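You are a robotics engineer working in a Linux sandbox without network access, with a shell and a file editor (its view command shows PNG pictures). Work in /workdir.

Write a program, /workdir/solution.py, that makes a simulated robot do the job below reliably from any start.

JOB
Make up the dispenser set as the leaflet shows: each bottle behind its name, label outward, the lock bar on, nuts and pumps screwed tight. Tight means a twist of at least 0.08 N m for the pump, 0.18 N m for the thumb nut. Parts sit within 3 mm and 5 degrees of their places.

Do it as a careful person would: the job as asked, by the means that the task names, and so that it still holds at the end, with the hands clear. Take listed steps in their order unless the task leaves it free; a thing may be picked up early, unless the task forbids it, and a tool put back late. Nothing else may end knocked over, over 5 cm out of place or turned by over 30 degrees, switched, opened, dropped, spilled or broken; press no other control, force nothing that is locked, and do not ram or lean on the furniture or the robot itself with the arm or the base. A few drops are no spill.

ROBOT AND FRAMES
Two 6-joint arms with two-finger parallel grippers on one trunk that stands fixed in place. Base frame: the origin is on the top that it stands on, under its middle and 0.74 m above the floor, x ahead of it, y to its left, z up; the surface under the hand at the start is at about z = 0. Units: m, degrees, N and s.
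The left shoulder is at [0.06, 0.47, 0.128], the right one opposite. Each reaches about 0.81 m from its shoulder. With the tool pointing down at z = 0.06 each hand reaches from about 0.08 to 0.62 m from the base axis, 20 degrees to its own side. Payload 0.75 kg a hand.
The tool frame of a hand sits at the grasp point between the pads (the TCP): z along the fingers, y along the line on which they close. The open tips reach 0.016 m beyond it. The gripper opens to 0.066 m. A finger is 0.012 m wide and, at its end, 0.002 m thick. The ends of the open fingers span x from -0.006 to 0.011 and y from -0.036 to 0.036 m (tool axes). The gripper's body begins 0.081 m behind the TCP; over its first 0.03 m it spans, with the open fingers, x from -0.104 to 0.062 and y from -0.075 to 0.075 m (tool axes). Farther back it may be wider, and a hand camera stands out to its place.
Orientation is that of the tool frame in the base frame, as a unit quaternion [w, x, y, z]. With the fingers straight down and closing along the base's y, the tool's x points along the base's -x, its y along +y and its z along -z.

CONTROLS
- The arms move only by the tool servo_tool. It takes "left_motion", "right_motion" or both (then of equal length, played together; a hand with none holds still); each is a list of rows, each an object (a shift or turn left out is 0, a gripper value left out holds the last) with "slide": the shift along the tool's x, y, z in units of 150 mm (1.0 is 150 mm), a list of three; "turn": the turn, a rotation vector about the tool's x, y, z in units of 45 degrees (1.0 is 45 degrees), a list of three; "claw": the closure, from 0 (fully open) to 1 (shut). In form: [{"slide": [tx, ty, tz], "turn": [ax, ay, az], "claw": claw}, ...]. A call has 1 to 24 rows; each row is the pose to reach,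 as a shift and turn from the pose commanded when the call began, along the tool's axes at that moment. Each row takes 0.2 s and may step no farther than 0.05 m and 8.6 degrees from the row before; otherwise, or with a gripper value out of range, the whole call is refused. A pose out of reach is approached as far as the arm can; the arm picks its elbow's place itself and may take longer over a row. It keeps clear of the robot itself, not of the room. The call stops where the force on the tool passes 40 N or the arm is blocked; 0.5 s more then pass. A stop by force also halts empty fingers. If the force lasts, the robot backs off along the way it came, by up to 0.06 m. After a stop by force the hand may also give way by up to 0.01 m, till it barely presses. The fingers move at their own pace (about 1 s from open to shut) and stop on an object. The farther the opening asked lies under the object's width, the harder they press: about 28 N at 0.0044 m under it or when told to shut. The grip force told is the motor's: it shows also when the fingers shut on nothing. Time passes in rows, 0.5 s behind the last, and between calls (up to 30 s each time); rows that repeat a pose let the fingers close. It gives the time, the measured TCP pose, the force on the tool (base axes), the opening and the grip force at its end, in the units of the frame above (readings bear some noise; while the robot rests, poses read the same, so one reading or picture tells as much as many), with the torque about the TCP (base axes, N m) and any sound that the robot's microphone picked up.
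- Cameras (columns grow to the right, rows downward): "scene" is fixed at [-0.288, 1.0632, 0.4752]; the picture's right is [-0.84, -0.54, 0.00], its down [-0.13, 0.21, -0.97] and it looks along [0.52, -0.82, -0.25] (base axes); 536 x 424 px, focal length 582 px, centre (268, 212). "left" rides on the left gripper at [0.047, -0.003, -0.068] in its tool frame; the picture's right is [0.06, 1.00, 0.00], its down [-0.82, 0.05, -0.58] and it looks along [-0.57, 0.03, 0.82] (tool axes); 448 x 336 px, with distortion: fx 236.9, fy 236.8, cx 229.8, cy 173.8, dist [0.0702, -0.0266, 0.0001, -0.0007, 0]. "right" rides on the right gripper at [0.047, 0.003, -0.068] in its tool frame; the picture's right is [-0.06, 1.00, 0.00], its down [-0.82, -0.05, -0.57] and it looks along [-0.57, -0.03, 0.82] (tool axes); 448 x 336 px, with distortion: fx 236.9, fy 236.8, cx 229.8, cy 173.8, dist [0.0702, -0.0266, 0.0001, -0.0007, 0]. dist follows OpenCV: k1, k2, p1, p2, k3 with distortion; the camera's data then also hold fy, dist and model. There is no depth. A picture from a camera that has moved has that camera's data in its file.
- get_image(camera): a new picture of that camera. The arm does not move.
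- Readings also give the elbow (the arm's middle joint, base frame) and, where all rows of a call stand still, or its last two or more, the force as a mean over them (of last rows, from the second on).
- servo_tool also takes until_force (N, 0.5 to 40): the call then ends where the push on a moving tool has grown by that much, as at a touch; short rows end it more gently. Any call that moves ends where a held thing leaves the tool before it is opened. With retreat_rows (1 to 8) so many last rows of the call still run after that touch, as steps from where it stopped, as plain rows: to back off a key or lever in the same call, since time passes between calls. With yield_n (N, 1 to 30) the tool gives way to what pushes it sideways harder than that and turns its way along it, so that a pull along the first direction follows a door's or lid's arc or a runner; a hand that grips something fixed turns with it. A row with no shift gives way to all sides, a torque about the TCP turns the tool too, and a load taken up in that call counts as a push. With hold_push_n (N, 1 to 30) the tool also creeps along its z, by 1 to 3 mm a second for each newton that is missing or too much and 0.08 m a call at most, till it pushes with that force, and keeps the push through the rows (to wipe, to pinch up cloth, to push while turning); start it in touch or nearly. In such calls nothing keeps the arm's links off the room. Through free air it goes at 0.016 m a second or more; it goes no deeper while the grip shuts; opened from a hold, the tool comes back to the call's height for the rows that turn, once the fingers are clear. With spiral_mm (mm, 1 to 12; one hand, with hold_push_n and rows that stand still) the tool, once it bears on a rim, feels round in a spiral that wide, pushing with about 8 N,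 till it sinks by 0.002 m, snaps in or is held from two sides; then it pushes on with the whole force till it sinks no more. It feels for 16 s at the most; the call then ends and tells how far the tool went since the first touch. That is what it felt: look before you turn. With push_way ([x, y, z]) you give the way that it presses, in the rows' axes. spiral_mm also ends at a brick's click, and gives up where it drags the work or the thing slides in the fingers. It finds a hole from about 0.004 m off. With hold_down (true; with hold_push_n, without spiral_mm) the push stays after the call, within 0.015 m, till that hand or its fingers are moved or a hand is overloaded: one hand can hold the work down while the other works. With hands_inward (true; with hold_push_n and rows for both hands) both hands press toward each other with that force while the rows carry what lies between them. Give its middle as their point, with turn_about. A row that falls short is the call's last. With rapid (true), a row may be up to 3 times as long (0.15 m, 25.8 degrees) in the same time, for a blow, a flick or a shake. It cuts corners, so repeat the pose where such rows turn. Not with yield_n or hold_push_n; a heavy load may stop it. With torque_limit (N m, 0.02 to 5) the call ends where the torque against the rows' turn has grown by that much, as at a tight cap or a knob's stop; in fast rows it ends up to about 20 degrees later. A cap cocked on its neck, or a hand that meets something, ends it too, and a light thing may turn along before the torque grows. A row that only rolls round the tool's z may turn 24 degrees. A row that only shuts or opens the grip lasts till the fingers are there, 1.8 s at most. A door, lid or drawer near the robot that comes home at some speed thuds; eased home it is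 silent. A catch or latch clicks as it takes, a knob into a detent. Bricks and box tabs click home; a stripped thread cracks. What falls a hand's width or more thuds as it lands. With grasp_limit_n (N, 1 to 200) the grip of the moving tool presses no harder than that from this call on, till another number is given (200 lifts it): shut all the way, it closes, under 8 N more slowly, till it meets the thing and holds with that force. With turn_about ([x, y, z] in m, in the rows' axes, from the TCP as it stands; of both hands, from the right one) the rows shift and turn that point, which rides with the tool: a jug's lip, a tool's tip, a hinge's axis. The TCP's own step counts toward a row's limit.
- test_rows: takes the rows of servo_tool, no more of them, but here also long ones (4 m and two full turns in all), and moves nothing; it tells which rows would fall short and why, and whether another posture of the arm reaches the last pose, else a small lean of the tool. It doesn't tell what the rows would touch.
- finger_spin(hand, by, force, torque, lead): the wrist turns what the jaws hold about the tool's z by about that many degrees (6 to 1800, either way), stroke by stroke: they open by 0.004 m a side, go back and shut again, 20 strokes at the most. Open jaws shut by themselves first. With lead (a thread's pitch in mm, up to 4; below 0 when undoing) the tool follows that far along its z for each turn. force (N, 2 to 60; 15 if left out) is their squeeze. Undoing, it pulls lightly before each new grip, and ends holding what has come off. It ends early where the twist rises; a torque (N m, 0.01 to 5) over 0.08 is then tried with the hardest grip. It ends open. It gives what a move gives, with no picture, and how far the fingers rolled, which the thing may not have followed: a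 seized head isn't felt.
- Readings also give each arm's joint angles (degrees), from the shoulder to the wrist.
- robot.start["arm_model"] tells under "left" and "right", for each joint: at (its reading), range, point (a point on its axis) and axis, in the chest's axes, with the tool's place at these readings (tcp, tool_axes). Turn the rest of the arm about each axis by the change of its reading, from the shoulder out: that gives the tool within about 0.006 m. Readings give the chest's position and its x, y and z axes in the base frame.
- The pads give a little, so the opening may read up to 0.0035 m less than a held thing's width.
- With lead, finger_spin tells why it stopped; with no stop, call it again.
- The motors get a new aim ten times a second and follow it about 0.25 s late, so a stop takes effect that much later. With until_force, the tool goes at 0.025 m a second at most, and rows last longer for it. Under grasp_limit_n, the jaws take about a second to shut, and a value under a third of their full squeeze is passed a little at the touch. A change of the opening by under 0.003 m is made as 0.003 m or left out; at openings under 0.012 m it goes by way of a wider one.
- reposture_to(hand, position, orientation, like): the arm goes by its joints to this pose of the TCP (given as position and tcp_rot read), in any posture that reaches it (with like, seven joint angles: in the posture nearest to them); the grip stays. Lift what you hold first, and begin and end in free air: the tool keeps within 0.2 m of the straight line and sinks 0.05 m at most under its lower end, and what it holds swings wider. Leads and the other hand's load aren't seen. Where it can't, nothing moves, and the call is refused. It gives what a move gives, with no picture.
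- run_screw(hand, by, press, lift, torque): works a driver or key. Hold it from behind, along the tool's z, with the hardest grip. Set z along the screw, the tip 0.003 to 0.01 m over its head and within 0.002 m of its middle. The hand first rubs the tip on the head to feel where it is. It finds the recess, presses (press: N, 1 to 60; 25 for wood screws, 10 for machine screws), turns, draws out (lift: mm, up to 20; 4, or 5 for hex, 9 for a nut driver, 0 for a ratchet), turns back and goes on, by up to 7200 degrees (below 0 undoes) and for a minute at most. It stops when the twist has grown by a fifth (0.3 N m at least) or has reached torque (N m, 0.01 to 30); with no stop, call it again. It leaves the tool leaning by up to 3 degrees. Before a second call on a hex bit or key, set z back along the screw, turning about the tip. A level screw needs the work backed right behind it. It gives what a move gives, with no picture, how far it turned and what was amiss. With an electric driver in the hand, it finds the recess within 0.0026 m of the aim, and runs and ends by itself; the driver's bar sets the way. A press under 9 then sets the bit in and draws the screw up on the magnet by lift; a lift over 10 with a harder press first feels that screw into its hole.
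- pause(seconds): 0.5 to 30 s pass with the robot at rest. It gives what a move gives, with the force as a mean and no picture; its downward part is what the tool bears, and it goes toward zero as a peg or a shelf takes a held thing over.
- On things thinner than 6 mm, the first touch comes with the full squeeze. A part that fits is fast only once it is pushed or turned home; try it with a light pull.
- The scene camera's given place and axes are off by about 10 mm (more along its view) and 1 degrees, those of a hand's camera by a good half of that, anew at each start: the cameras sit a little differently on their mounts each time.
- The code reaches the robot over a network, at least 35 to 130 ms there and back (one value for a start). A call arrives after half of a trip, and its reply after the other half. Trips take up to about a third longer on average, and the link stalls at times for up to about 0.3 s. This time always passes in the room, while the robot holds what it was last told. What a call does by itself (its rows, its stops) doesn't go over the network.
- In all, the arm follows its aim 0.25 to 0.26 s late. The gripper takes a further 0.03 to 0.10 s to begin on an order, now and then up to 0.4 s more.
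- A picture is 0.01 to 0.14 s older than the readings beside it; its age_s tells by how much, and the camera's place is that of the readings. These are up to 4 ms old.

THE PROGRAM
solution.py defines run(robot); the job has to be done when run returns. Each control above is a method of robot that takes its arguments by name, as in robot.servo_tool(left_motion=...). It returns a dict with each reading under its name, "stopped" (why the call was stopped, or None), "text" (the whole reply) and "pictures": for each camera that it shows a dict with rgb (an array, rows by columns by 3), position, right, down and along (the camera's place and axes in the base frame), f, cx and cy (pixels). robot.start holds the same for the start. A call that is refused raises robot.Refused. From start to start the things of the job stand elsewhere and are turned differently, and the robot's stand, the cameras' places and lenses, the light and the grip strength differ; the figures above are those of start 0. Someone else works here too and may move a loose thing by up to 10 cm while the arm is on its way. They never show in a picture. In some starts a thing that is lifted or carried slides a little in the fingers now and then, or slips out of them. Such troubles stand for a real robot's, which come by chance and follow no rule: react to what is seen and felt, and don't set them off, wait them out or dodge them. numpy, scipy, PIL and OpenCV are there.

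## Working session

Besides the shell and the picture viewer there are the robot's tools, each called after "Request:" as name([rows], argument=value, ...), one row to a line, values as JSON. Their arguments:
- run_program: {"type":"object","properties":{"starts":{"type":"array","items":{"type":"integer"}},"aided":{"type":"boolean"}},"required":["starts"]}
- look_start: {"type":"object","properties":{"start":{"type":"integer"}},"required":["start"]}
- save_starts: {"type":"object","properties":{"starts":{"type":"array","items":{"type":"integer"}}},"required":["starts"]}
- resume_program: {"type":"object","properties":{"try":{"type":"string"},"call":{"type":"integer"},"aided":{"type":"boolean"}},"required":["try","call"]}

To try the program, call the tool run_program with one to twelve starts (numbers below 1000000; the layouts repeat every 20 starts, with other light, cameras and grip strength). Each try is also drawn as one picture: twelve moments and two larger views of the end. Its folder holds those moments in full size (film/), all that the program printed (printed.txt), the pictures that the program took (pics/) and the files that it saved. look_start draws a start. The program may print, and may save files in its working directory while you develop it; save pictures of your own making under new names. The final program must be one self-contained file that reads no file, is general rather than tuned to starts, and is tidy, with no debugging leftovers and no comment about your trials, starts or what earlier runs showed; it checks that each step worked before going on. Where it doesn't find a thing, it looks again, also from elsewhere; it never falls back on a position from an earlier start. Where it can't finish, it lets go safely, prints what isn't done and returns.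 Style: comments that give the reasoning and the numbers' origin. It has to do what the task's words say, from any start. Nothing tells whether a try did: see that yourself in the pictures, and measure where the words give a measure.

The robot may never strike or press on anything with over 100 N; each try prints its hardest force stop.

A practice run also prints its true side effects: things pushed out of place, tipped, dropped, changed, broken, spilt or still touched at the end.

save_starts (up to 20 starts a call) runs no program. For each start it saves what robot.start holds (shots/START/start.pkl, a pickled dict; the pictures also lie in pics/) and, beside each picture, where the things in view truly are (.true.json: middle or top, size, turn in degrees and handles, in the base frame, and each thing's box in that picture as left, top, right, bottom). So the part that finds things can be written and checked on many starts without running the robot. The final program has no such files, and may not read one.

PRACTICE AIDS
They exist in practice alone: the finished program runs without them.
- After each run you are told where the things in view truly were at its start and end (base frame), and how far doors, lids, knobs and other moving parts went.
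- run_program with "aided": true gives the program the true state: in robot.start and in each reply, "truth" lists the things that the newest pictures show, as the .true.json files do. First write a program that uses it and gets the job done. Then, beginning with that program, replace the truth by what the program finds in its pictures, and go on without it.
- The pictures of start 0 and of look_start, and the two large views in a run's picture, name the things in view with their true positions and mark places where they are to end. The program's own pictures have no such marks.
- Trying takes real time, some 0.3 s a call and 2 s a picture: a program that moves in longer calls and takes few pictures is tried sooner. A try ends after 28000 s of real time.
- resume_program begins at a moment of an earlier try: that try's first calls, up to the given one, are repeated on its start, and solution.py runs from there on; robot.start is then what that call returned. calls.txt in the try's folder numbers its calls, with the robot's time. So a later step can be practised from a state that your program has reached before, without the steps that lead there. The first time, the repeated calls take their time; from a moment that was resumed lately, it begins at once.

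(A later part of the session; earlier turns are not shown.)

```bash
cd /workdir && cat dev/s50_arm.py
```

```text
# ---------------------------------------------------------------- arms

JOINTS = [0, 1, 3, 4, 5, 6]     # the third of the seven listed joints is fixed
GAPE = 66 * MM
DOWN = pose(turn=(0, np.pi, 0))
PADS = mm(2.5, 0, 0)            # the line midway between the fingertips, in the tool's frame
PINCH = mm(2.5, 0, 12)          # the point on it at which they bear
# The corners of the fingertips, and those of the gripper's body, rail and camera.
TIPS = mm(*itertools.product((-2.5, 7.5), (-1, 1), (16,)))
CORNERS = mm(*itertools.product((-110, 35), (-28, 28), (-88,)), *itertools.product((-16, 16), (-77, 77), (-79,)),
             (68, 0, -83), (63, 0, -72))
WRIST = (0, 0, -0.2)            # where the last three axes meet, in the tool's frame
# Upper arm and forearm span 0.604 m when straight; the arm still tracks well at 0.599.
STRETCH = 0.598
# A wall stands 0.08 m beyond the right shoulder, and elbow and wrist are 0.07 m wide.
ELBOW_LIMIT = -0.497
# A joint rests this far behind its aim, whichever way it came. The figures are 0.7 of
# the measured play, since too much allowance would make a correction overshoot.
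PLAY = np.array([0.1, 0.38, 0.38, 0.1, 0.1, 0.35]) * DEG
# How far each joint gives under a load, per N m.
GIVE = np.array([0, 1.0, 0.5, 1.5, 1.5, 0]) * DEG
# What joint zeros alone leave unexplained of the hand's true pose.
WANDER = spread_of((1.5, 1.5, 2.0), 0.3)


def hand_pose(position, heading, lean=0.0):
    """Fingers down, the camera looking toward heading, the tips leant that way."""
    return upright(*position, heading) @ pose(turn=(0, -lean, 0)) @ DOWN


def lean_of(T):
    """How far the fingers are from pointing straight down."""
    return np.pi - tilt_of(T)


def shifted(T, shift):
    return pose(shift) @ T


def raised(T, height):
    """The pose moved straight up to this height, if it is lower."""
    return shifted(T, UP * max(0, height - T[2, 3]))


def fingers(opening):
    """The outline of both fingers in the tool's frame, as the hand's camera sees it."""
    rows = []
    for s in (-1, 1):
        def at(x, y, z):
            return mm(x, 0, z) + (0, s * (opening / 2 + y * MM), 0)
        rows += [stroke(at(7.35, 0, 16), at(-2.35, 0, 16), (0, s, 0)),
                 stroke(at(7.35, 2, 16), at(13.7, 16.1, -16), (-1, 0, 0)),
                 stroke(at(-2.35, 0, 16), at(-15.2, 3.5, -20), (0, s, 0))]
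    return Group([Mark(np.vstack(rows), (0, 0, -1))])


def finger_hulls(opening):
    """Points whose hull takes in a finger, with 1 mm to spare, for each finger."""
    hull = mm((6.2, -0.8, 17), (6.2, 4, 17), (-4.6, -0.8, 17), (-4.6, 4, 17), (14.5, -0.8, -24),
              (14.5, 22, -24), (-19, 3, -24), (-19, 22, -24), (17, -0.8, -38), (17, 50, -30),
              (-35, 3, -60), (-35, 50, -60)) + (0, opening / 2, 0)
    return hull, hull * (1, -1, 1)


def hand_clearance(points, opening):
    """About how near these points (tool frame) come to the hand, whose outline was
    measured in pictures from the other hand's camera."""
    x, y, z = points[:, 0], np.abs(points[:, 1]), points[:, 2]
    back = np.clip(16 * MM - z, 0, 66 * MM)     # the fingers thicken behind their tips
    out = y - opening / 2
    finger = np.max([z - 16 * MM, 0.95 * (x - 7.5 * MM - 0.33 * back), 0.95 * (-2.5 * MM - 0.37 * back - x),
                     0.09 * back - out, 0.9 * (out - 2 * MM - 0.44 * back)], axis=0)
    rail = np.max([z + 79 * MM, np.abs(x) - 16 * MM, y - 77 * MM], axis=0)
    body = np.max([z + 88 * MM, x - 35 * MM, -110 * MM - x, y - 28 * MM], axis=0)
    camera = np.linalg.norm(points - mm(52, 0, -83), axis=1) - 16 * MM
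    return np.min([finger, rail, body, camera], initial=1.0)


class Joints(Frame):
    """The tool's frame as the joints place it; its errors are the joints' zeros."""

    def __init__(self, belief, model, chest):
        # Deviations as found by fitting the zeros to pictures of the stand.
        super().__init__(belief, spread=np.diag((np.array([2, 0.7, 0.7, 4, 2, 2.5]) * DEG) ** 2))
        self.zeros = np.zeros(6)
        self.model_angles = np.array(model["at"])[JOINTS] * DEG
        self.limits = np.array(model["range"])[JOINTS] * DEG
        self.limits[4, 0] = 12 * DEG    # with a straight wrist, small moves would spin the forearm
        self.points = np.array(model["point"])[JOINTS] + chest
        self.axes = [unit(model["axis"][j]) for j in JOINTS]
        turn = Rotation.from_matrix(np.array(model["tool_axes"]).T).as_rotvec()
        self.model_tool = pose(np.array(model["tcp"]) + chest, turn)
        self.shoulder = self.points[1]
        self.angles = self.model_angles

    @property
    def sense(self):
        """Whether the last joint counts with (1) or against (-1) a turn about the tool's z."""
        return np.sign(self.axes[5] @ self.model_tool[:3, 2])

    def forward(self, angles):
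        """The tool's pose, its motion (in its axes) with each joint, and the joints' places."""
        T, axes, points = np.eye(4), np.empty((6, 3)), np.empty((6, 3))
        for j, angle in enumerate(angles - self.model_angles):
            axes[j], points[j] = T[:3, :3] @ self.axes[j], carry(T, self.points[j])
            step = pose(turn=self.axes[j] * angle)
            step[:3, 3] = self.points[j] - step[:3, :3] @ self.points[j]
            T = T @ step
        T = T @ self.model_tool
        back = T[:3, :3].T
        return T, np.vstack([back @ np.cross(axes, T[:3, 3] - points).T, back @ axes.T]), points

    def guess(self, T):
        """Angles to solve from: elbow up, the waist facing the wrist, the roll about right."""
        def bearings(T):
            return np.array([heading_of(carry(T, WRIST) - self.shoulder), heading_of(T[:3, 0])])

        swing, turn = bearings(T) - bearings(self.model_tool)
        waist = self.model_angles[0] + self.axes[0][2] * swing
        roll = self.model_angles[5] + self.axes[5][2] * (turn - swing)
        return np.array([waist, 0.3, 1.2, 0, 1.6, roll])

    def backward(self, T, angles):
        """The angles nearest to these that bring the tool to T, or None."""
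        for _ in range(25):
            now, J, _ = self.forward(angles)
            error = six(inverse(now) @ T)
            if np.abs(error).max() < 1e-5:
                return angles
            step = np.linalg.solve(J.T @ J + 1e-6 * np.eye(6), J.T @ error)
            angles = angles + step / max(1, np.abs(step).max() / 0.5)
        return None

    def local(self):
        return self.forward(self.angles + self.zeros)[:2]

    def correct(self, change):
        self.zeros = self.zeros + change


class Arm:
    """One arm, moved to true poses: joint zeros, sag and play are allowed for."""

    def __init__(self, robot, side, belief):
        self.robot, self.side, start = robot, side, robot.start
        self.sign = 1 if side == "left" else -1
        self.joints = Joints(belief, start["arm_model"][side], np.array(start["chest position"]))
        self.hand = Frame(belief, self.joints, spread=WANDER)
        self.take(start)
        self.read_then = self.read()
        self.told_mount = inverse(self.read_then) @ View(start["pictures"][side]).told
        self.camera = Frame(belief, self.hand, self.told_mount, spread_of(4.5, 0.4))
        self.fingers = Frame(belief, self.hand, spread=spread_of(0.5, 0.1))
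        self.aim = self.joints.angles       # the angles last commanded
        self.adrift = False                 # whether those are only guessed
        self.sag = np.zeros(6)              # how far from its aim each joint rests, load aside
        self.held = None
        self.grasp = 0.0                    # the opening with which that was taken
        self.refuge = None                  # where to put it down if a step fails

    def take(self, reply):
        """Keep this arm's readings from a reply."""
        w, x, y, z = reply[self.side + "_tcp_rot"]
        T = pose(reply[self.side + "_position"], Rotation.from_quat([x, y, z, w]).as_rotvec())
        self.joints.angles = np.array(reply[self.side + "_joint angles"])[JOINTS] * DEG
        self.refine(T)
        self.opening = reply[self.side + "_opening"]
        self.squeeze = reply[self.side + "_finger_force"]

    def refine(self, T):
        """A read pose is finer than the joint readings, which come in 0.1 degrees."""
        angles = self.joints.backward(T, self.joints.angles)
        if angles is not None:
            self.joints.angles = angles

    def read(self):
        return self.joints.forward(self.joints.angles)[0]

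    @property
    def pose(self):
        return self.hand.pose

    @property
    def parked(self):
        """Whether the hand is far enough to its own side to leave the stand to the other."""
        return self.sign * self.pose[1, 3] > 0.28

    def overreach(self, T):
        """How far the wrist would be beyond the arm's stretch."""
        return length(carry(T, WRIST) - self.joints.shoulder) - STRETCH

    def solve(self, T):
        """The readings at which the hand truly is at T, or None if it cannot get there."""
        if self.overreach(T) > 0:
            return None
        T = T @ inverse(self.hand.at)
        angles = self.joints.backward(T, self.joints.guess(T))
        if angles is None:
            return None
        angles = wrap(angles - self.joints.zeros)
        low, high = self.joints.limits.T
        if (angles < low + 3 * DEG).any() or (angles > high - 3 * DEG).any():
            return None
        return angles if self.joints.forward(angles)[2][2:5, 1].min() > ELBOW_LIMIT else None

    def eased(self, T, pivot=(0, 0, 0)):
        """T, leant about a point (tool axes) just enough to bring it within reach."""
        pivot = carry(T, pivot)
        axis = unit(np.cross(pivot - self.joints.shoulder, UP))
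        for lean in np.arange(0, 31, 0.5) * DEG:
            leant = pose(pivot, axis * lean) @ pose(-pivot) @ T
            if self.overreach(leant) <= 0:
                return leant
        return T

    def hanging(self, angles):
        """How far the aim has to lie beyond these angles for the joints to rest at them."""
        T, J, _ = self.joints.forward(angles)
        return self.sag + GIVE * (self.held.kind.weight if self.held else 0) * (T[2, :3] @ J[:3])

    def call(self, control, **options):
        """Run a control and keep its readings. Rows count from the commanded pose, and
        after a stop or a row that fell short that is no longer known."""
        try:
            reply = getattr(self.robot, control)(**options)
        except self.robot.Refused as refusal:
            self.aim, self.adrift = self.joints.angles + self.hanging(self.joints.angles), True
            raise Trouble(f"the robot refused a move: {refusal}")
        self.take(reply)
        reply["halted"] = reply["stopped"] or next((key for key in reply if "out of reach" in key), None)
        if reply["halted"] or control == "finger_spin" or "hold_push_n" in options:
            self.aim, self.adrift = self.joints.angles + self.hanging(self.joints.angles), True
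        return reply

    def relax(self):
        """Take the strain off the arm by aiming, in absolute terms, at where it is."""
        before, aim = self.aim, self.joints.angles + self.hanging(self.joints.angles)
        T = self.joints.forward(aim)[0]
        x, y, z, w = Rotation.from_matrix(T[:3, :3]).as_quat().tolist()
        try:
            if not self.call("reposture_to", hand=self.side, position=T[:3, 3].tolist(), orientation=[w, x, y, z],
                             like=np.insert(aim / DEG, 2, 0).tolist())["halted"]:
                self.aim, self.adrift = aim, False
        except Trouble:
            a = self.joints.forward(before)[0]
            self.aim = before
            self.play_rows([a @ unsix(s * six(inverse(a) @ T)) for s in (0.25, 0.5, 0.75, 1)], aim)

    def play_rows(self, poses, aim, opening=None, **options):
        """Command these read poses, the last of which has the angles aim."""
        start = self.joints.forward(self.aim)[0]
        for first in range(0, len(poses), 24):
            rows, turn = [], np.zeros(3)
            for T in poses[first:first + 24]:
                step = six(inverse(start) @ T)
                # Past half a turn the rotation vector has to go on, not flip.
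                if step[3:] @ turn < 0 and length(turn) > 2:
                    step[3:] *= 1 - 2 * np.pi / length(step[3:])
                turn = step[3:]
                rows.append({"slide": (step[:3] / 0.15).tolist(), "turn": (turn / (45 * DEG)).tolist()})
                if opening is not None:
                    rows[-1]["claw"] = float(np.clip(1 - opening / GAPE, 0, 1))
            self.aim, start = aim, T
            reply = self.call("servo_tool", **{self.side + "_motion": rows}, **options)
            if reply["halted"]:
                break
        return reply

    def go(self, *targets, opening=None, pace=None):
        """Move in straight lines through these true poses."""
        pace = pace or (0.022 if self.held else 0.035)      # m a row, of 0.05 allowed
        if self.adrift:
            self.relax()
        # What has been learnt of the sag holds only nearby.
        self.sag *= np.exp(-length(targets[-1][:3, 3] - self.pose[:3, 3]) / 0.5)
        poses, aim, before = [], self.aim, self.joints.angles
        for T in targets:
            angles = self.solve(T)
            if angles is None:
                note("unreachable", T=T)  #DEV
                raise Trouble(f"the {self.side} hand cannot reach {T[:3, 3].round(3)}")
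            new_aim = angles + self.hanging(angles) + PLAY * np.clip((angles - before) / (0.1 * DEG), -1, 1)
            # Turning as the joints would takes the wrist the way round that it can go.
            blend = [self.joints.forward(aim + s * (new_aim - aim))[0] for s in np.linspace(0, 1, 7)]
            turn = 6 * max(length(six(inverse(a) @ b)[3:]) for a, b in zip(blend, blend[1:]))
            way = blend[-1][:3, 3] - blend[0][:3, 3]
            count = int(max(length(way) / pace, turn / (8 * DEG))) + 1
            for s in np.arange(1, count + 1) / count:
                poses.append(self.joints.forward(aim + s * (new_aim - aim))[0])
                poses[-1][:3, 3] = blend[0][:3, 3] + s * way
            aim, before = new_aim, angles
        was = self.joints.angles  #DEV
        reply = self.play_rows(poses + poses[-1:], aim, opening)    # a still row to come to rest
        note("go", side=self.side, T=targets[-1], at=self.pose, stopped=reply["halted"], arm=self, before=was)  #DEV
        if reply["halted"]:
            raise Trouble(f"the {self.side} arm was stopped: {reply['halted'][:80]}")

    def settle(self, T, within=1.5 * MM, points=((0, 0, 0),), tries=6, height=2.5 * MM):
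        """Correct in free air till these points (tool axes) are within so much of where T
        puts them, sideways and in height. The joints stick and slip by 0.2 degrees,
        so this takes a few goes; it tells whether it got there."""
        for attempt in range(tries + 1):
            off = carry(self.pose, points) - carry(T, points)
            if np.linalg.norm(off[:, :2], axis=1).max() < within and abs(off[:, 2].mean()) < height:
                return True
            if attempt == tries:
                return False
            self.go(T)
            if self.pose[2, 3] > T[2, 3] + 0.01:    # in free air the hand never rests so high
                raise Trouble(f"something is in the way of the {self.side} hand")
            self.sag += 0.6 * np.clip(self.solve(T) - self.joints.angles, -DEG, DEG)

    def stir(self, radii, sink, twist=0.0):
        """Circle three times about the commanded pose, the radius going from one value to
        the other, while sinking by so much; twist is a rocking about the upright."""
        start, s = self.joints.forward(self.aim)[0], np.arange(1, 23) / 22
        radius = np.interp(s, (0, 0.1, 0.95, 1), (0, *radii, 0))
        ways = np.c_[radius * np.cos(6 * np.pi * s), radius * np.sin(6 * np.pi * s), -sink * s]
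        poses = [shifted(start @ pose(turn=(0, 0, twist * np.sin(10 * np.pi * t))), way) for t, way in zip(s, ways)]
        reply = self.play_rows(poses + poses[-1:], self.joints.backward(poses[-1], self.aim))
        if reply["halted"]:
            raise Trouble(f"the {self.side} arm was stopped: {reply['halted'][:80]}")

    @property
    def rolled(self):
        """The last joint's angle, counted the way that a screw is done up."""
        return self.joints.sense * self.joints.angles[5]

    def roll(self, angle, pace=23 * DEG, press=0.0, **options):
        """Turn the last joint by so much, at pace a row as far as 22 rows allow, the hand
        first aiming deeper by press."""
        if self.adrift:
            self.relax()
        count = min(int(abs(angle) / pace) + 1, 22)
        rows = [{"slide": [0, 0, press / 0.15], "turn": [0, 0, float(angle * min(k / count, 1) / (45 * DEG))]}
                for k in range(0 if press else 1, count + 2)]
        self.aim = self.joints.backward(self.joints.forward(self.aim)[0] @ pose((0, 0, press)), self.aim)
        self.aim[5] += self.joints.sense * angle
        return self.call("servo_tool", **{self.side + "_motion": rows}, **options)

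    def roll_range(self):
        """Between which angles the hand can roll where it is; the mast may be in the way."""
        ends = []
        for end in (-160 * DEG, 160 * DEG):
            turns = np.linspace(0, end - self.rolled, 25)
            rows = [{"turn": [0, 0, float(turn / (45 * DEG))]} for turn in turns[1:]]
            short = re.search(r"rows? (\d+)", self.robot.test_rows(**{self.side + "_motion": rows})["text"])
            ends.append(self.rolled + turns[max(int(short[1]) - 3, 0) if short else -1])
        return ends

    def set_fingers(self, opening):
        """Open or shut the fingers, and wait for them."""
        self.play_rows([self.joints.forward(self.aim)[0]], self.aim, opening)

    def view(self, picture=None):
        """A picture from the hand's camera, the fingers masked."""
        view = View(picture or self.robot.get_image(camera=self.side)["pictures"][self.side])
        self.refine(view.told @ inverse(self.told_mount))
        # The wander is alike in poses within about 0.2 m and 140 degrees of each other.
        moved = six(inverse(self.read_then) @ self.read())
        apart = length(moved[:3]) ** 2 / 0.2 ** 2 + length(moved[3:]) ** 2 / 2.5 ** 2
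        self.hand.fade(np.exp(-apart / 2 - 0.005), WANDER)
        self.read_then = self.read()
        view.arm, view.pose = self, self.camera.pose
        view.whole = view.free.copy()
        for hull in finger_hulls(self.opening):
            view.cover(carry(inverse(self.camera.at), hull))
        note("view", view=view)  #DEV
        return view
```

```bash
cd /workdir && cat dev/s60_scene.py dev/s70_moves.py
```

```text
# ---------------------------------------------------------------- looking

# The fingers leave the upper half of a hand's picture free. This ray (tool axes)
# goes through the middle of that half.
EYE = mm(47, 0, -68)
SIGHT = np.array([-np.sin(17 * DEG), 0, np.cos(17 * DEG)])
DRAWS = np.random.default_rng(0).standard_normal((1500, 6))
DRAWS[0] = 0


class Rest:
    """A way in which a part can lie: on a level of this height, or (None) on whatever it
    has fallen on; tipped and rolled by so many degrees; height (mm) and tilt so sure."""

    def __init__(self, kind, level=None, tilt=0, roll=0, sure=None):
        at = pose(turn=(tilt * DEG, 0, 0)) @ upright(0, 0, 0, roll * DEG)
        self.shape = kind.whole if tilt else kind.shape
        self.level, self.period = level, 2 * np.pi if tilt % 180 else kind.period
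        # Its pose with its middle over the origin, and its lowest point on that.
        self.at = shifted(at, -np.r_[carry(at, kind.middle)[:2], carry(at, self.shape.skin)[:, 2].min()])
        height, slant = sure or ((2.5, 0.5) if level is not None else (5, 7))
        back = adjoint(inverse(at))
        self.spread = back @ spread_of((20, 20, height), (slant, slant, 20)) @ back.T


# How each part lies at the start, and the ways in which parts were seen to fall.
USUAL = {BOTTLE: [Rest(BOTTLE, TRAY_FLOOR - 2 * MM)], BAR: [Rest(BAR, 20 * MM)], NUT: [Rest(NUT, TRAY_FLOOR - MM)],
         PUMP: [Rest(PUMP, RACK_TOP)], RACK: [Rest(RACK, TRAY_FLOOR, sure=(1, 0.5))]}
FALLEN = {BOTTLE: [Rest(BOTTLE, tilt=t) for t in (0, 90, 70, 110)],
          BAR: USUAL[BAR] + [Rest(BAR, tilt=t) for t in (0, 18)],
          NUT: [Rest(NUT, tilt=t) for t in (0, 45, 90, 135, 180)],
          PUMP: [Rest(PUMP)] + [Rest(PUMP, tilt=t, roll=r) for t in (70, 90, 108, 130) for r in (-80, 80)]}


class Scene:
    """The arms and the parts, and the means to find the parts in pictures."""

    def __init__(self, robot):
        self.belief = belief = Belief()
        self.left, self.right = self.arms = [Arm(robot, side, belief) for side in ("left", "right")]
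        self.stand = Thing(belief, "stand", STAND, None)
        self.bottles = [Thing(belief, name + " bottle", BOTTLE, colour) for name, colour in
                        (("shampoo", "green"), ("conditioner", "white"), ("body wash", "orange"))]
        self.bar = Thing(belief, "lock bar", BAR, "red wood")
        self.nuts = [Thing(belief, "thumb nut", NUT, "brass") for _ in range(2)]
        self.pumps = [Thing(belief, "pump", PUMP, "black") for _ in range(3)]
        self.rack = Thing(belief, "pump rack", RACK, "pine")
        self.things = [self.stand, *self.bottles, self.bar, *self.nuts, *self.pumps, self.rack]
        note("scene", scene=self)  #DEV

    def find_camera(self, view):
        """Find how the camera sits on the hand from the outline of the fingers."""
        arm, masked = view.arm, view.free
        view.free, view.maps = view.whole, {}
        expected, spread, _ = self.belief.between(arm.camera, arm.fingers)
        shape, steps = fingers(arm.opening), np.arange(-16, 17, 2) * MM
        starts = view.search(shape, [(expected, list(itertools.product(steps, repeat=3)))], best=4)
        fit = max((view.fit(shape, at, spread, 10, expected) for at in starts), key=lambda f: f.match)
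        view.free, view.maps = masked, {}
        note("fit", view=view, name="fingers", shape=shape, fit=fit, ok=fit.match > 0.6)  #DEV
        if fit.match > 0.6:
            self.belief.learn(arm.camera, arm.fingers, fit)
        return fit.match > 0.6

    def join(self, thing):
        """Make a part that sits in its place one shape with the stand. The stand
        alone is soon hidden, and all edges together give a surer fit."""
        thing.put(self.stand, thing.goal, spread_of(0.7, 1))
        thing.known, thing.placed = False, True
        parts = [Group([part.kind.shape], part.goal) for part in self.things if part.placed]
        self.stand.kind = Kind([STAND.shape, *parts], STAND.heart / MM, 2 * np.pi)

    def screens(self, thing):
        """The other parts, as what may hide this one (in its frame)."""
        back = inverse(thing.pose)
        return [Group([other.kind.shape], back @ other.pose, shows=False)
                for other in self.things if other.known and other is not thing]

    def judge(self, view, thing, starts, reach, colour=None, prior=None):
        """Fit the thing from each of these poses. Returns the best fit, rated from 0 to 1 by its
        edges and how far it lies from what was expected. In a search, where its colour is
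        given, that counts too, and so does the share of it that is in sight."""
        expected, spread = prior or self.belief.between(view.arm.camera, thing)[:2]
        screens = Group(self.screens(thing) + [Mark(np.empty((0, 9)))])
        shape = Group([thing.shape, screens])
        fits = [view.fit(shape, at, spread, reach, expected) for at in starts]
        for fit in fits:
            off = six(inverse(expected) @ fit.at)
            fit.surprise = off @ np.linalg.solve(spread, off)
            fit.rating = fit.match * fit.count / (fit.count + 4) / (1 + (fit.surprise / 50) ** 2)
            if colour:
                eye, heart, skin = inverse(fit.at)[:3, 3], thing.kind.heart, thing.shape.skin[::7]
                fit.share, count = view.share(colour, carry(fit.at, heart[~screens.hides(eye, heart)]))
                fit.shown = (view.in_view(carry(fit.at, skin))[1] & ~screens.hides(eye, skin)).mean()
                # A label covers up to half of a bottle.
                fit.rating *= (min(1, fit.share / 0.55) if count > 2 else 0.8) * min(1, 0.5 + fit.shown)
            fit.shape = shape  #DEV
        return max(fits, key=lambda fit: fit.rating)

    def refit(self, view, thing):
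        """The best fit of the thing among the poses that it is likely to have."""
        expected, spread, _ = self.belief.between(view.arm.camera, thing)
        skin = thing.kind.shape.skin
        skin = skin[view.in_view(carry(expected, skin))[1]]
        starts = [expected]
        if len(skin) >= 10:
            # The factor is taken from the last row up, so that a turn brings its shift along.
            root = np.linalg.cholesky(spread[::-1, ::-1])[::-1, ::-1]
            skin = skin[::len(skin) // 8]
            blur = np.array([view.project(carry(expected @ unsix(root @ d), skin)) for d in DRAWS[:20]]).std(0).max()
            if blur > 2.5:      # px; the fit alone might then settle on the wrong edges
                shifts = 1.4 * DRAWS[:int(min(25 * blur ** 2, 1500)), :3] @ (expected[:3, :3] @ root[:3, :3]).T
                turned = [expected @ unsix(1.2 * root[:, 3:] @ d[3:]) for d in DRAWS[:3 if thing.kind is NUT else 16]]
                starts += view.search(thing.shape, [(at, shifts) for at in turned], best=4)
        return self.judge(view, thing, starts, 10)

    def track(self, view, thing, least=0.5, fit=None):
        """Look for the thing where it should be, and learn from what is seen."""
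        fit = fit or self.refit(view, thing)
        note("fit", view=view, name=thing.name, shape=fit.shape, fit=fit, ok=fit.rating > least, thing=thing)  #DEV
        if fit.rating > least:
            self.belief.learn(view.arm.camera, thing, fit)
        return fit.rating > least

    def supports(self, rest, near, radius, step):
        """Places within radius of near at which a part can lie in this way."""
        steps = np.arange(-radius, radius, step)
        level = TRAY_FLOOR / 2 if rest.level is None else rest.level
        places = np.array([(near[0] + x, near[1] + y, level) for x in steps for y in steps])
        if rest.level is None:      # it may also have come to lie on another part
            skin = np.vstack([carry(t.pose, t.kind.shape.skin) for t in self.things if t.known])
            skin = skin[np.argsort(-skin[:, 2])]
            tops = skin[np.unique(np.floor(skin[:, :2] / (6 * MM)), axis=0, return_index=True)[1]]
            places = np.vstack([places, tops[np.abs(tops[:, :2] - near[:2]).max(1) < radius]])
        return places

    def candidates(self, view, thing, rest, near, radius):
        """Poses in the room, within radius of near, at which the picture may show the thing."""
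        kind, back = thing.kind, inverse(view.pose)
        middle = carry(rest.at, kind.middle)
        # Steps of 4 px in place, and as much at the thing's ends in turn.
        step = np.clip(4 * length(carry(back, np.r_[near[:2], middle[2]])) / view.f[0], 2 * MM, 6 * MM)
        places = self.supports(rest, near, radius, step)
        pixels, keep = view.in_view(carry(back, places + middle))
        if thing.colour:
            mask = cv2.blur((view.coloured(thing.colour) & view.free).astype(np.float32), (17, 17)) > 0.2
            i = np.rint(pixels[keep]).astype(int)
            keep[keep] = mask[i[:, 1], i[:, 0]]
        else:       # a large part may have its middle behind a finger
            keep[:] = True
        places = places[keep]
        reach = np.linalg.norm(carry(rest.at, rest.shape.skin)[:, :2], axis=1).max()
        yaws = np.linspace(0, rest.period, int(rest.period * reach / (2 * step)) + 1, endpoint=False)
        # The outline changes with the view, so it is worked out anew for each cell.
        cells = np.floor((places - np.r_[near[:2], 0]) / max(0.06, 2 * reach) + 0.5)
        trials = []
        for cell in np.unique(cells, axis=0):
            here = places[(cells == cell).all(1)]
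            trials += [(back @ upright(*here.mean(0), yaw) @ rest.at, (here - here.mean(0)) @ back[:3, :3].T)
                       for yaw in yaws]
        return [view.pose @ at for at in view.search(rest.shape, trials, best=14 if rest.level is not None else 6)]

    def find(self, view, thing, rests, near, radius, least=0.55):
        """Look for the thing anywhere within radius of near, resting in one of these ways."""
        best, before, known = (least, None, None, None), thing.pose, thing.known
        thing.known = False
        for rest in rests:
            for at in self.candidates(view, thing, rest, near, radius):
                thing.put(None, at, rest.spread)
                fit = self.judge(view, thing, [inverse(view.pose) @ at], 12, thing.colour)
                if fit.rating > best[0] and self.vacant(thing, view.pose @ fit.at):
                    best = fit.rating, fit, at, rest
        _, fit, at, rest = best
        if fit:
            thing.put(None, at, rest.spread)
            self.belief.learn(view.arm.camera, thing, fit)
        else:       # it may only be hidden
            thing.put(None, before, spread_of(5, (1, 1, 3)))
        thing.known = known or bool(fit)
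        note("fit", view=view, name="find " + thing.name, shape=fit and fit.shape, fit=fit, ok=bool(fit), thing=thing)  #DEV
        return bool(fit)

    def follow(self, thing, at, spread, views):
        """Fit a guess of the thing's pose in one picture after another. Returns how much they
        speak for it, their fits, and the pose and its covariance after all of them."""
        fits = []
        for view in views:
            thing.put(None, at, spread)
            expected = inverse(view.pose) @ at
            fits.append(self.judge(view, thing, [expected], 12, thing.colour, (expected, spread)))
            at = view.pose @ fits[-1].at
            # The cameras' poses agree with each other to about 2 mm.
            spread = np.linalg.inv(np.linalg.inv(spread) + fits[-1].info) + spread_of(2, 3)
        # Wrong guesses are rated about 0.4, and what is out of sight tells nothing.
        return sum((fit.rating - 0.4) * fit.shown for fit in fits), fits, at, spread

    def examine(self, thing, views, near, radius):
        """Search the first of these pictures for the thing, lying in any way, and take the
        guess that all of them fit best. Tells how many of them bear that out."""
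        loose = spread_of(5, 6)
        guesses = [(thing.pose, loose)] + ([] if thing.goal is None else [(self.stand.pose @ thing.goal, loose)])
        thing.known = False
        guesses += [(at, rest.spread) for rest in FALLEN[thing.kind]
                    for at in self.candidates(views[0], thing, rest, near, radius)]
        firsts = [self.follow(thing, *guess, views[:1]) for guess in guesses]
        firsts = sorted((first for first in firsts if self.vacant(thing, first[2])), key=lambda first: -first[0])
        _, fits, at, spread = max((self.follow(thing, at, loose, views[::-1]) for _, _, at, _ in firsts[:12]),
                                  key=lambda result: result[0], default=(0, [], guesses[0][0], loose))
        thing.put(None, at, spread)
        note("examine", views=views, fits=fits[::-1], thing=thing)  #DEV
        return sum(fit.rating > 0.48 for fit in fits)

    def vacant(self, thing, at):
        """Whether no other part of its kind is known to be at this pose."""
        return all(length(carry(at, thing.kind.middle) - other.middle) > 0.024 for other in self.things
                   if (other.known or other.placed) and other.kind is thing.kind)

    def clearance(self, T, opening, but=None):
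        """How near a hand at T comes to the mast and to the known parts, but for one."""
        return hand_clearance(carry(inverse(T), self.obstacles(but)), opening)

    def obstacles(self, but=None):
        return np.vstack([MAST.skin] + [carry(t.pose, t.kind.skin) for t in self.things if t.known and t is not but])


def vantage(point, heading, distance, lean=0.0):
    """The hand's pose from which its camera sees this point from so far off."""
    T = hand_pose((0, 0, 0), heading, lean)
    return shifted(T, point - carry(T, EYE + distance * SIGHT))


# ---------------------------------------------------------------- getting about

HEADINGS = np.arange(0, 360, 15) * DEG


class Worker(Scene):
    """Moves that keep clear of the parts, and looks from where they can be seen."""

    def other(self, arm):
        return self.right if arm is self.left else self.left

    def ceiling(self, arm, *poses):
        """The height at which the hand with what it holds, turned as it is or as in these
        poses, passes 0.02 m over everything."""
        tops = [carry(t.pose, t.kind.skin)[:, 2].max() for t in self.things if t.known and t is not arm.held]
        # Parts not seen yet are no higher than a pump in its rack, lost ones than a pump on a neck.
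        tops.append(0.175 if any(t.touched and not (t.known or t.placed) for t in self.things) else RACK_TOP + 0.04)
        load = [carry(arm.held.at, arm.held.kind.skin)] if arm.held else []
        points = np.vstack([TIPS, CORNERS, *load])
        return max(tops) + max(-(points @ T[2, :3]).min() for T in (arm.pose, *poses)) + 0.02

    def travel(self, arm, T, opening=None):
        """Go up, across and down to T; the other arm first gets out of the way."""
        if not self.other(arm).parked:
            self.park(self.other(arm))
        self.cross(arm, T, opening)

    def cross(self, arm, T, opening=None):
        height = self.ceiling(arm, T)
        tip = arm.held.at[:3, 3] if arm.held else (0, 0, 0)
        ends = [arm.eased(raised(end, height), tip) for end in (arm.pose, T) if end[2, 3] < height - 0.004]
        arm.go(*ends, T, opening=opening)

    def park(self, arm):
        self.cross(arm, hand_pose((0.33, arm.sign * 0.32, max(0.24, self.ceiling(arm))), 0))

    def vantages(self, arm, point, heading, distance, lean=0.0):
        """Poses in reach and in the clear from which to see a point, the best first."""
        height = self.ceiling(arm)
        for extra in (0, 12 * DEG, 24 * DEG):
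            for turn in (0, 20, -20, 45, -45, 70, -70):
                T = vantage(point, heading + turn * DEG, distance, lean + extra)
                if T[2, 3] < height and (arm.held or self.clearance(T, GAPE) < 0.03):
                    T = raised(T, height)
                if arm.solve(T) is not None:
                    yield T

    def look_at(self, arm, point, heading, distance, lean=0.0):
        """A picture of a point from about this heading, or None if it is out of sight."""
        for T in self.vantages(arm, point, heading, distance, lean):
            self.travel(arm, T)
            return arm.view()
        return None

    def outward(self, arm, point):
        """The heading from the arm's shoulder to a point."""
        return heading_of(point - arm.joints.shoulder)
```

```bash
cd /workdir && cat dev/s80_stand.py dev/s82_search.py
```

```text
# ---------------------------------------------------------------- the stand

NUDGE = spread_of((1, 1, 0), (0, 0, 0.4))   # how far work on the stand may shift it


class StandWork(Worker):
    def __init__(self, robot):
        super().__init__(robot)
        self.trays = np.empty((0, 3))   # points at which tray has been seen

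    def calibrate(self, arm):
        """Find the camera on the hand; dark things behind the fingers can spoil a try."""
        view = arm.view(arm.robot.start["pictures"][arm.side])
        for heading in (-40, 0, -80, 40):
            if self.find_camera(view):
                return
            self.travel(arm, hand_pose((0.2, arm.sign * 0.12, 0.24), arm.sign * heading * DEG))
            view = arm.view()
        raise Trouble(f"the {arm.side} camera does not show its fingers")

    def track_stand(self, view):
        """Look for the stand where it was, unless it fits clearly better a little way off."""
        fit, steady = self.refit(view, self.stand), self.belief.cov.copy()
        if fit.rating < 0.55 or fit.surprise > 12:
            self.stand.loosen(25 * NUDGE)
            pushed = self.refit(view, self.stand)
            note("pushed", steady=fit.rating, pushed=pushed.rating)  #DEV
            if pushed.rating > max(fit.rating + 0.04, 0.5):
                fit = pushed
            else:
                self.belief.cov = steady
        if 0.45 < fit.rating < 0.65:    # one pocket along, half of its edges fit as well
            matches = [view.fit(self.stand.shape, fit.at @ pose((x, 0, 0)), 25 * NUDGE + spread_of(1, 0.3)).match
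                       for x in (0, -PITCH, PITCH)]
            note("alias", matches=np.array(matches))  #DEV
            if max(matches) > matches[0] + 0.08:
                return False
        return self.track(view, self.stand, 0.45, fit)

    def find_stand(self, view, near):
        """Search the picture for the stand within 0.13 m of a place."""
        before = self.stand.pose
        if not self.find(view, self.stand, [Rest(self.stand.kind, 0, sure=(0.7, 0.15))], near, 0.13):
            return False
        # Its shape is the same end for end; a shift by hand does not turn it right round.
        if abs(wrap(yaw_of(self.stand.pose) - yaw_of(before))) > 90 * DEG:
            self.stand.turn(np.pi)
        return True

    def survey_stand(self, arm, near, agreeing=2):
        """Look at the stand from several sides, till enough pictures in a row agree."""
        run = 0
        for turn, distance, lean in ((0, 0.36, 15), (-55, 0.3, 5), (45, 0.3, 15), (0, 0.27, 0),
                                     (-30, 0.42, 20), (25, 0.42, 20), (-70, 0.33, 10), (70, 0.33, 10)):
            point = self.stand.middle if run else np.r_[near[:2], DECK]
            heading = self.outward(arm, point) + arm.sign * turn * DEG
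            view = self.look_at(arm, point, heading, distance, lean * DEG)
            if view is None:
                continue
            if self.stand.known and self.track_stand(view):
                run += 1
                self.note_trays(view)
                if run >= agreeing:
                    return
            else:
                run = int(self.find_stand(view, point))
        raise Trouble("the stand was not found")

    def note_trays(self, view):
        blue = cv2.erode((view.coloured("blue") & view.free).astype(np.uint8), np.ones((5, 5), np.uint8))
        rays = view.ray(4 * np.argwhere(blue[::4, ::4])[:, ::-1]) @ view.arm.camera.pose[:3, :3].T
        eye, rays = view.arm.camera.pose[:3, 3], rays[rays[:, 2] < -0.5]
        points = eye + rays * (0.01 - eye[2]) / rays[:, 2:]
        self.trays = np.vstack([self.trays, points[(np.abs(points[:, 1]) < 0.2) & (points[:, 0] < 0.45)]])

    def spare_reach(self, at):
        """By how much the arms can do the job with upright hands on a stand at this pose.
        The left one brings the nuts to the posts, the right one the pumps to the pockets."""
        return -max(arm.overreach(hand_pose(carry(at, (s * x, 0, 0.165)), 0))
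                    for arm, x in ((self.left, POST), (self.right, PITCH)) for s in (-1, 1))

    def berth(self):
        """The best pose for the stand: in both arms' reach, clear of mast and trays."""
        def gap(at, points):
            local = np.abs(carry(inverse(at), points)[:, :2]) - mm(137, 40)
            return np.min(local.max(1), initial=1.0)

        def merit(at):
            # A tray may be brushed, and a few blue specks are not a tray.
            rooms = gap(at, np.zeros((1, 3))) - MAST.radius - 0.005, gap(at, self.trays) + 0.005
            return min(self.spare_reach(at), max(min(rooms), 0.004)) + 0.1 * min(*rooms, 0.03)

        return max((upright(x, y, 0, yaw * DEG) for x in np.arange(0.2, 0.25, 0.005)
                    for y in np.arange(-0.01, 0.06, 0.005) for yaw in range(-10, 21, 5)), key=merit)

    def bring_stand(self):
        """The arms' reaches overlap only in a strip before the mast, so the stand is
        drawn there by its posts: it is too heavy to lift."""
        goal = self.berth()
        note("berth", goal=goal, spare=self.spare_reach(goal))  #DEV
        for _ in range(7):
            at = self.stand.pose
            if self.spare_reach(at) > 0.003:
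                return
            # The nearer post leads and the other trails; that one is then swung into line.
            ends = sorted((-POST, POST), key=lambda x: length(carry(at, (x, 0, 0)) - carry(goal, (-POST, 0, 0))))
            ways = [carry(goal, (to, 0, 0)) - carry(at, (x, 0, 0)) for x, to in zip(ends, (-POST, POST))]
            k = int(length(ways[0]) < 0.03 and length(ways[1]) > length(ways[0]))
            try:
                self.drag(ends[k], carry(goal, ((-POST, POST)[k], 0, 0)))
            except Trouble as trouble:
                note("trouble", text=str(trouble))  #DEV
                self.let_go()
                self.survey_stand(self.left, self.stand.middle)
        raise Trouble("the stand could not be brought within reach")

    def drag(self, end, to):
        """Take the post at this end low down, and draw it to a place."""
        stand = self.stand

        def grip(point, heading, height=0.066):     # the stud then ends 0.019 m under the palm
            return hand_pose((*point[:2], height), heading) @ pose(-PADS)

        post = carry(stand.pose, (end, 0, 0))
        arm = min(self.arms, key=lambda arm: max(arm.overreach(grip(p, 0)) for p in (post, to)))
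        inward = heading_of(stand.middle - post)
        headings = [h for h in sorted(HEADINGS, key=lambda h: abs(wrap(h - inward)))
                    if all(arm.solve(grip(p, h + d * DEG)) is not None for p in (post, to) for d in (-15, 15))]
        if not headings:
            raise Trouble("the stand is out of reach")
        heading = headings[0]
        self.travel(arm, arm.eased(grip(post, heading, self.ceiling(arm))), GAPE)
        if not self.track_stand(arm.view()):
            raise Trouble("the stand is no longer where it was seen")
        post = carry(stand.pose, (end, 0, 0))
        arm.go(arm.eased(grip(post, heading, 0.15)), grip(post, heading, 0.075), pace=0.02)
        arm.settle(grip(post, heading), 2.5 * MM)
        arm.set_fingers(0)
        if not 7 * MM < arm.opening < 14 * MM:
            raise Trouble("the fingers missed the post")
        try:
            # The arm gives some 0.03 m under the drag, so it is sent on by what is missing.
            aim = to
            for _ in range(4):
                arm.go(arm.eased(grip(aim, heading)), pace=0.012)
                missing = (to - carry(arm.pose, PADS)) * (1, 1, 0)
                if length(missing) < 4 * MM or length(aim + missing - to) > 0.06:
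                    break
                aim = aim + 0.9 * missing
        finally:
            self.let_go()
            # The other end has followed the post about as a trailer would.
            now, far = carry(arm.pose, PADS) * (1, 1, 0), carry(stand.pose, (-end, 0, 0))
            for s in np.linspace(0, 1, 20):
                hitch = post + s * (now - post)
                far = hitch + 2 * POST * unit(far - hitch)
            stand.put(None, upright(*(now + far) / 2, heading_of((now - far) * end)),
                      spread_of((8, 20, 0.7), (0.15, 0.15, 7)))
            note("dragged", at=stand.pose)  #DEV
        self.survey_stand(arm, stand.middle, 1)

    def let_go(self):
        for arm in self.arms:
            if arm.opening < GAPE - 5 * MM:
                arm.relax()
                arm.set_fingers(GAPE)


# ---------------------------------------------------------------- finding parts

# The two trays lie one before each arm.
TRAYS = {"left": np.array([0.36, 0.31, 0]), "right": np.array([0.36, -0.24, 0])}
# The part of the top that the arms can work on, in patches that fit in a picture.
PATCHES = [np.array([x, y, 0]) for x in (0.14, 0.3, 0.46) for y in (-0.42, -0.27, -0.11, 0.11, 0.27, 0.42)]


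class Searching(StandWork):
    def survey(self, arm, wanted, company):
        """Look over the arm's tray, from one side after another, for the wanted part and
        those that stand near it. Tells whether the wanted one was seen."""
        place = wanted.middle if wanted.known else TRAYS[arm.side]
        missing = [thing for thing in company if thing.parent is None and not thing.touched]
        for count, (turn, distance, lean) in enumerate(((55, 0.3, 5), (95, 0.3, 5), (0, 0.27, 0),
                                                        (-45, 0.3, 10), (-90, 0.3, 20), (20, 0.4, 15))):
            heading = self.outward(arm, place) + arm.sign * turn * DEG
            view = self.look_at(arm, np.r_[place[:2], 0.05], heading, distance, lean * DEG)
            if view is not None:
                missing = [thing for thing in missing if not self.sight(view, thing, place, 0.2)]
            if not missing or wanted not in missing and count >= 3:
                return True
        return False

    def sight(self, view, thing, place, radius):
        """See the thing where it was, or else search the picture for it."""
        return (thing.known and self.track(view, thing, 0.45)
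                or self.find(view, thing, USUAL[thing.kind], place, radius, 0.48))

    def peer(self, point, heading, distance, lean):
        """A picture of a point by whichever arm is nearer to the place to take it from."""
        for arm in sorted(self.arms, key=lambda arm: arm.overreach(vantage(point, heading, distance, lean))):
            view = self.look_at(arm, point, heading, distance, lean)
            if view is not None:
                return view
        return None

    def hunt(self, thing, last):
        """Find a part that may have fallen, looking first where it was last. One picture
        leaves it open how it lies, so a find has to be borne out from close by."""
        last = np.clip(last, (0.1, -0.45, 0), (0.5, 0.45, 0))
        patches = sorted(PATCHES, key=lambda patch: length(patch - last))
        thing.known, thing.touched = False, True
        for first, place in [(0, last), (70, last), *itertools.product((0, 70), patches)]:
            views, radius, distance = [], 0.13, 0.3
            for turn in (first, 65, -45, 10):
                arm = self.left if place[1] > self.stand.middle[1] else self.right
                view = self.peer(place, self.outward(arm, place) + arm.sign * turn * DEG, distance, 12 * DEG)
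                if view is None:
                    break
                views.insert(0, view)
                agreeing = self.examine(thing, views, place, radius)
                thing.known = agreeing > 0
                if agreeing >= 2 and len(views) >= 3:
                    note("hunted", name=thing.name, at=thing.pose)  #DEV
                    return
                if not agreeing:
                    break
                place, radius, distance = thing.middle, 0.04, 0.14 + 0.6 * thing.kind.size
            thing.known = False
        raise Trouble(f"the {thing.name} was not found")

    def locate(self, arm, thing, company):
        """Find a part on this arm's tray, or else wherever it has got to."""
        if thing.touched:
            self.hunt(thing, thing.middle)
        elif not self.survey(arm, thing, company):
            self.hunt(thing, thing.middle if thing.known else TRAYS[arm.side])
```

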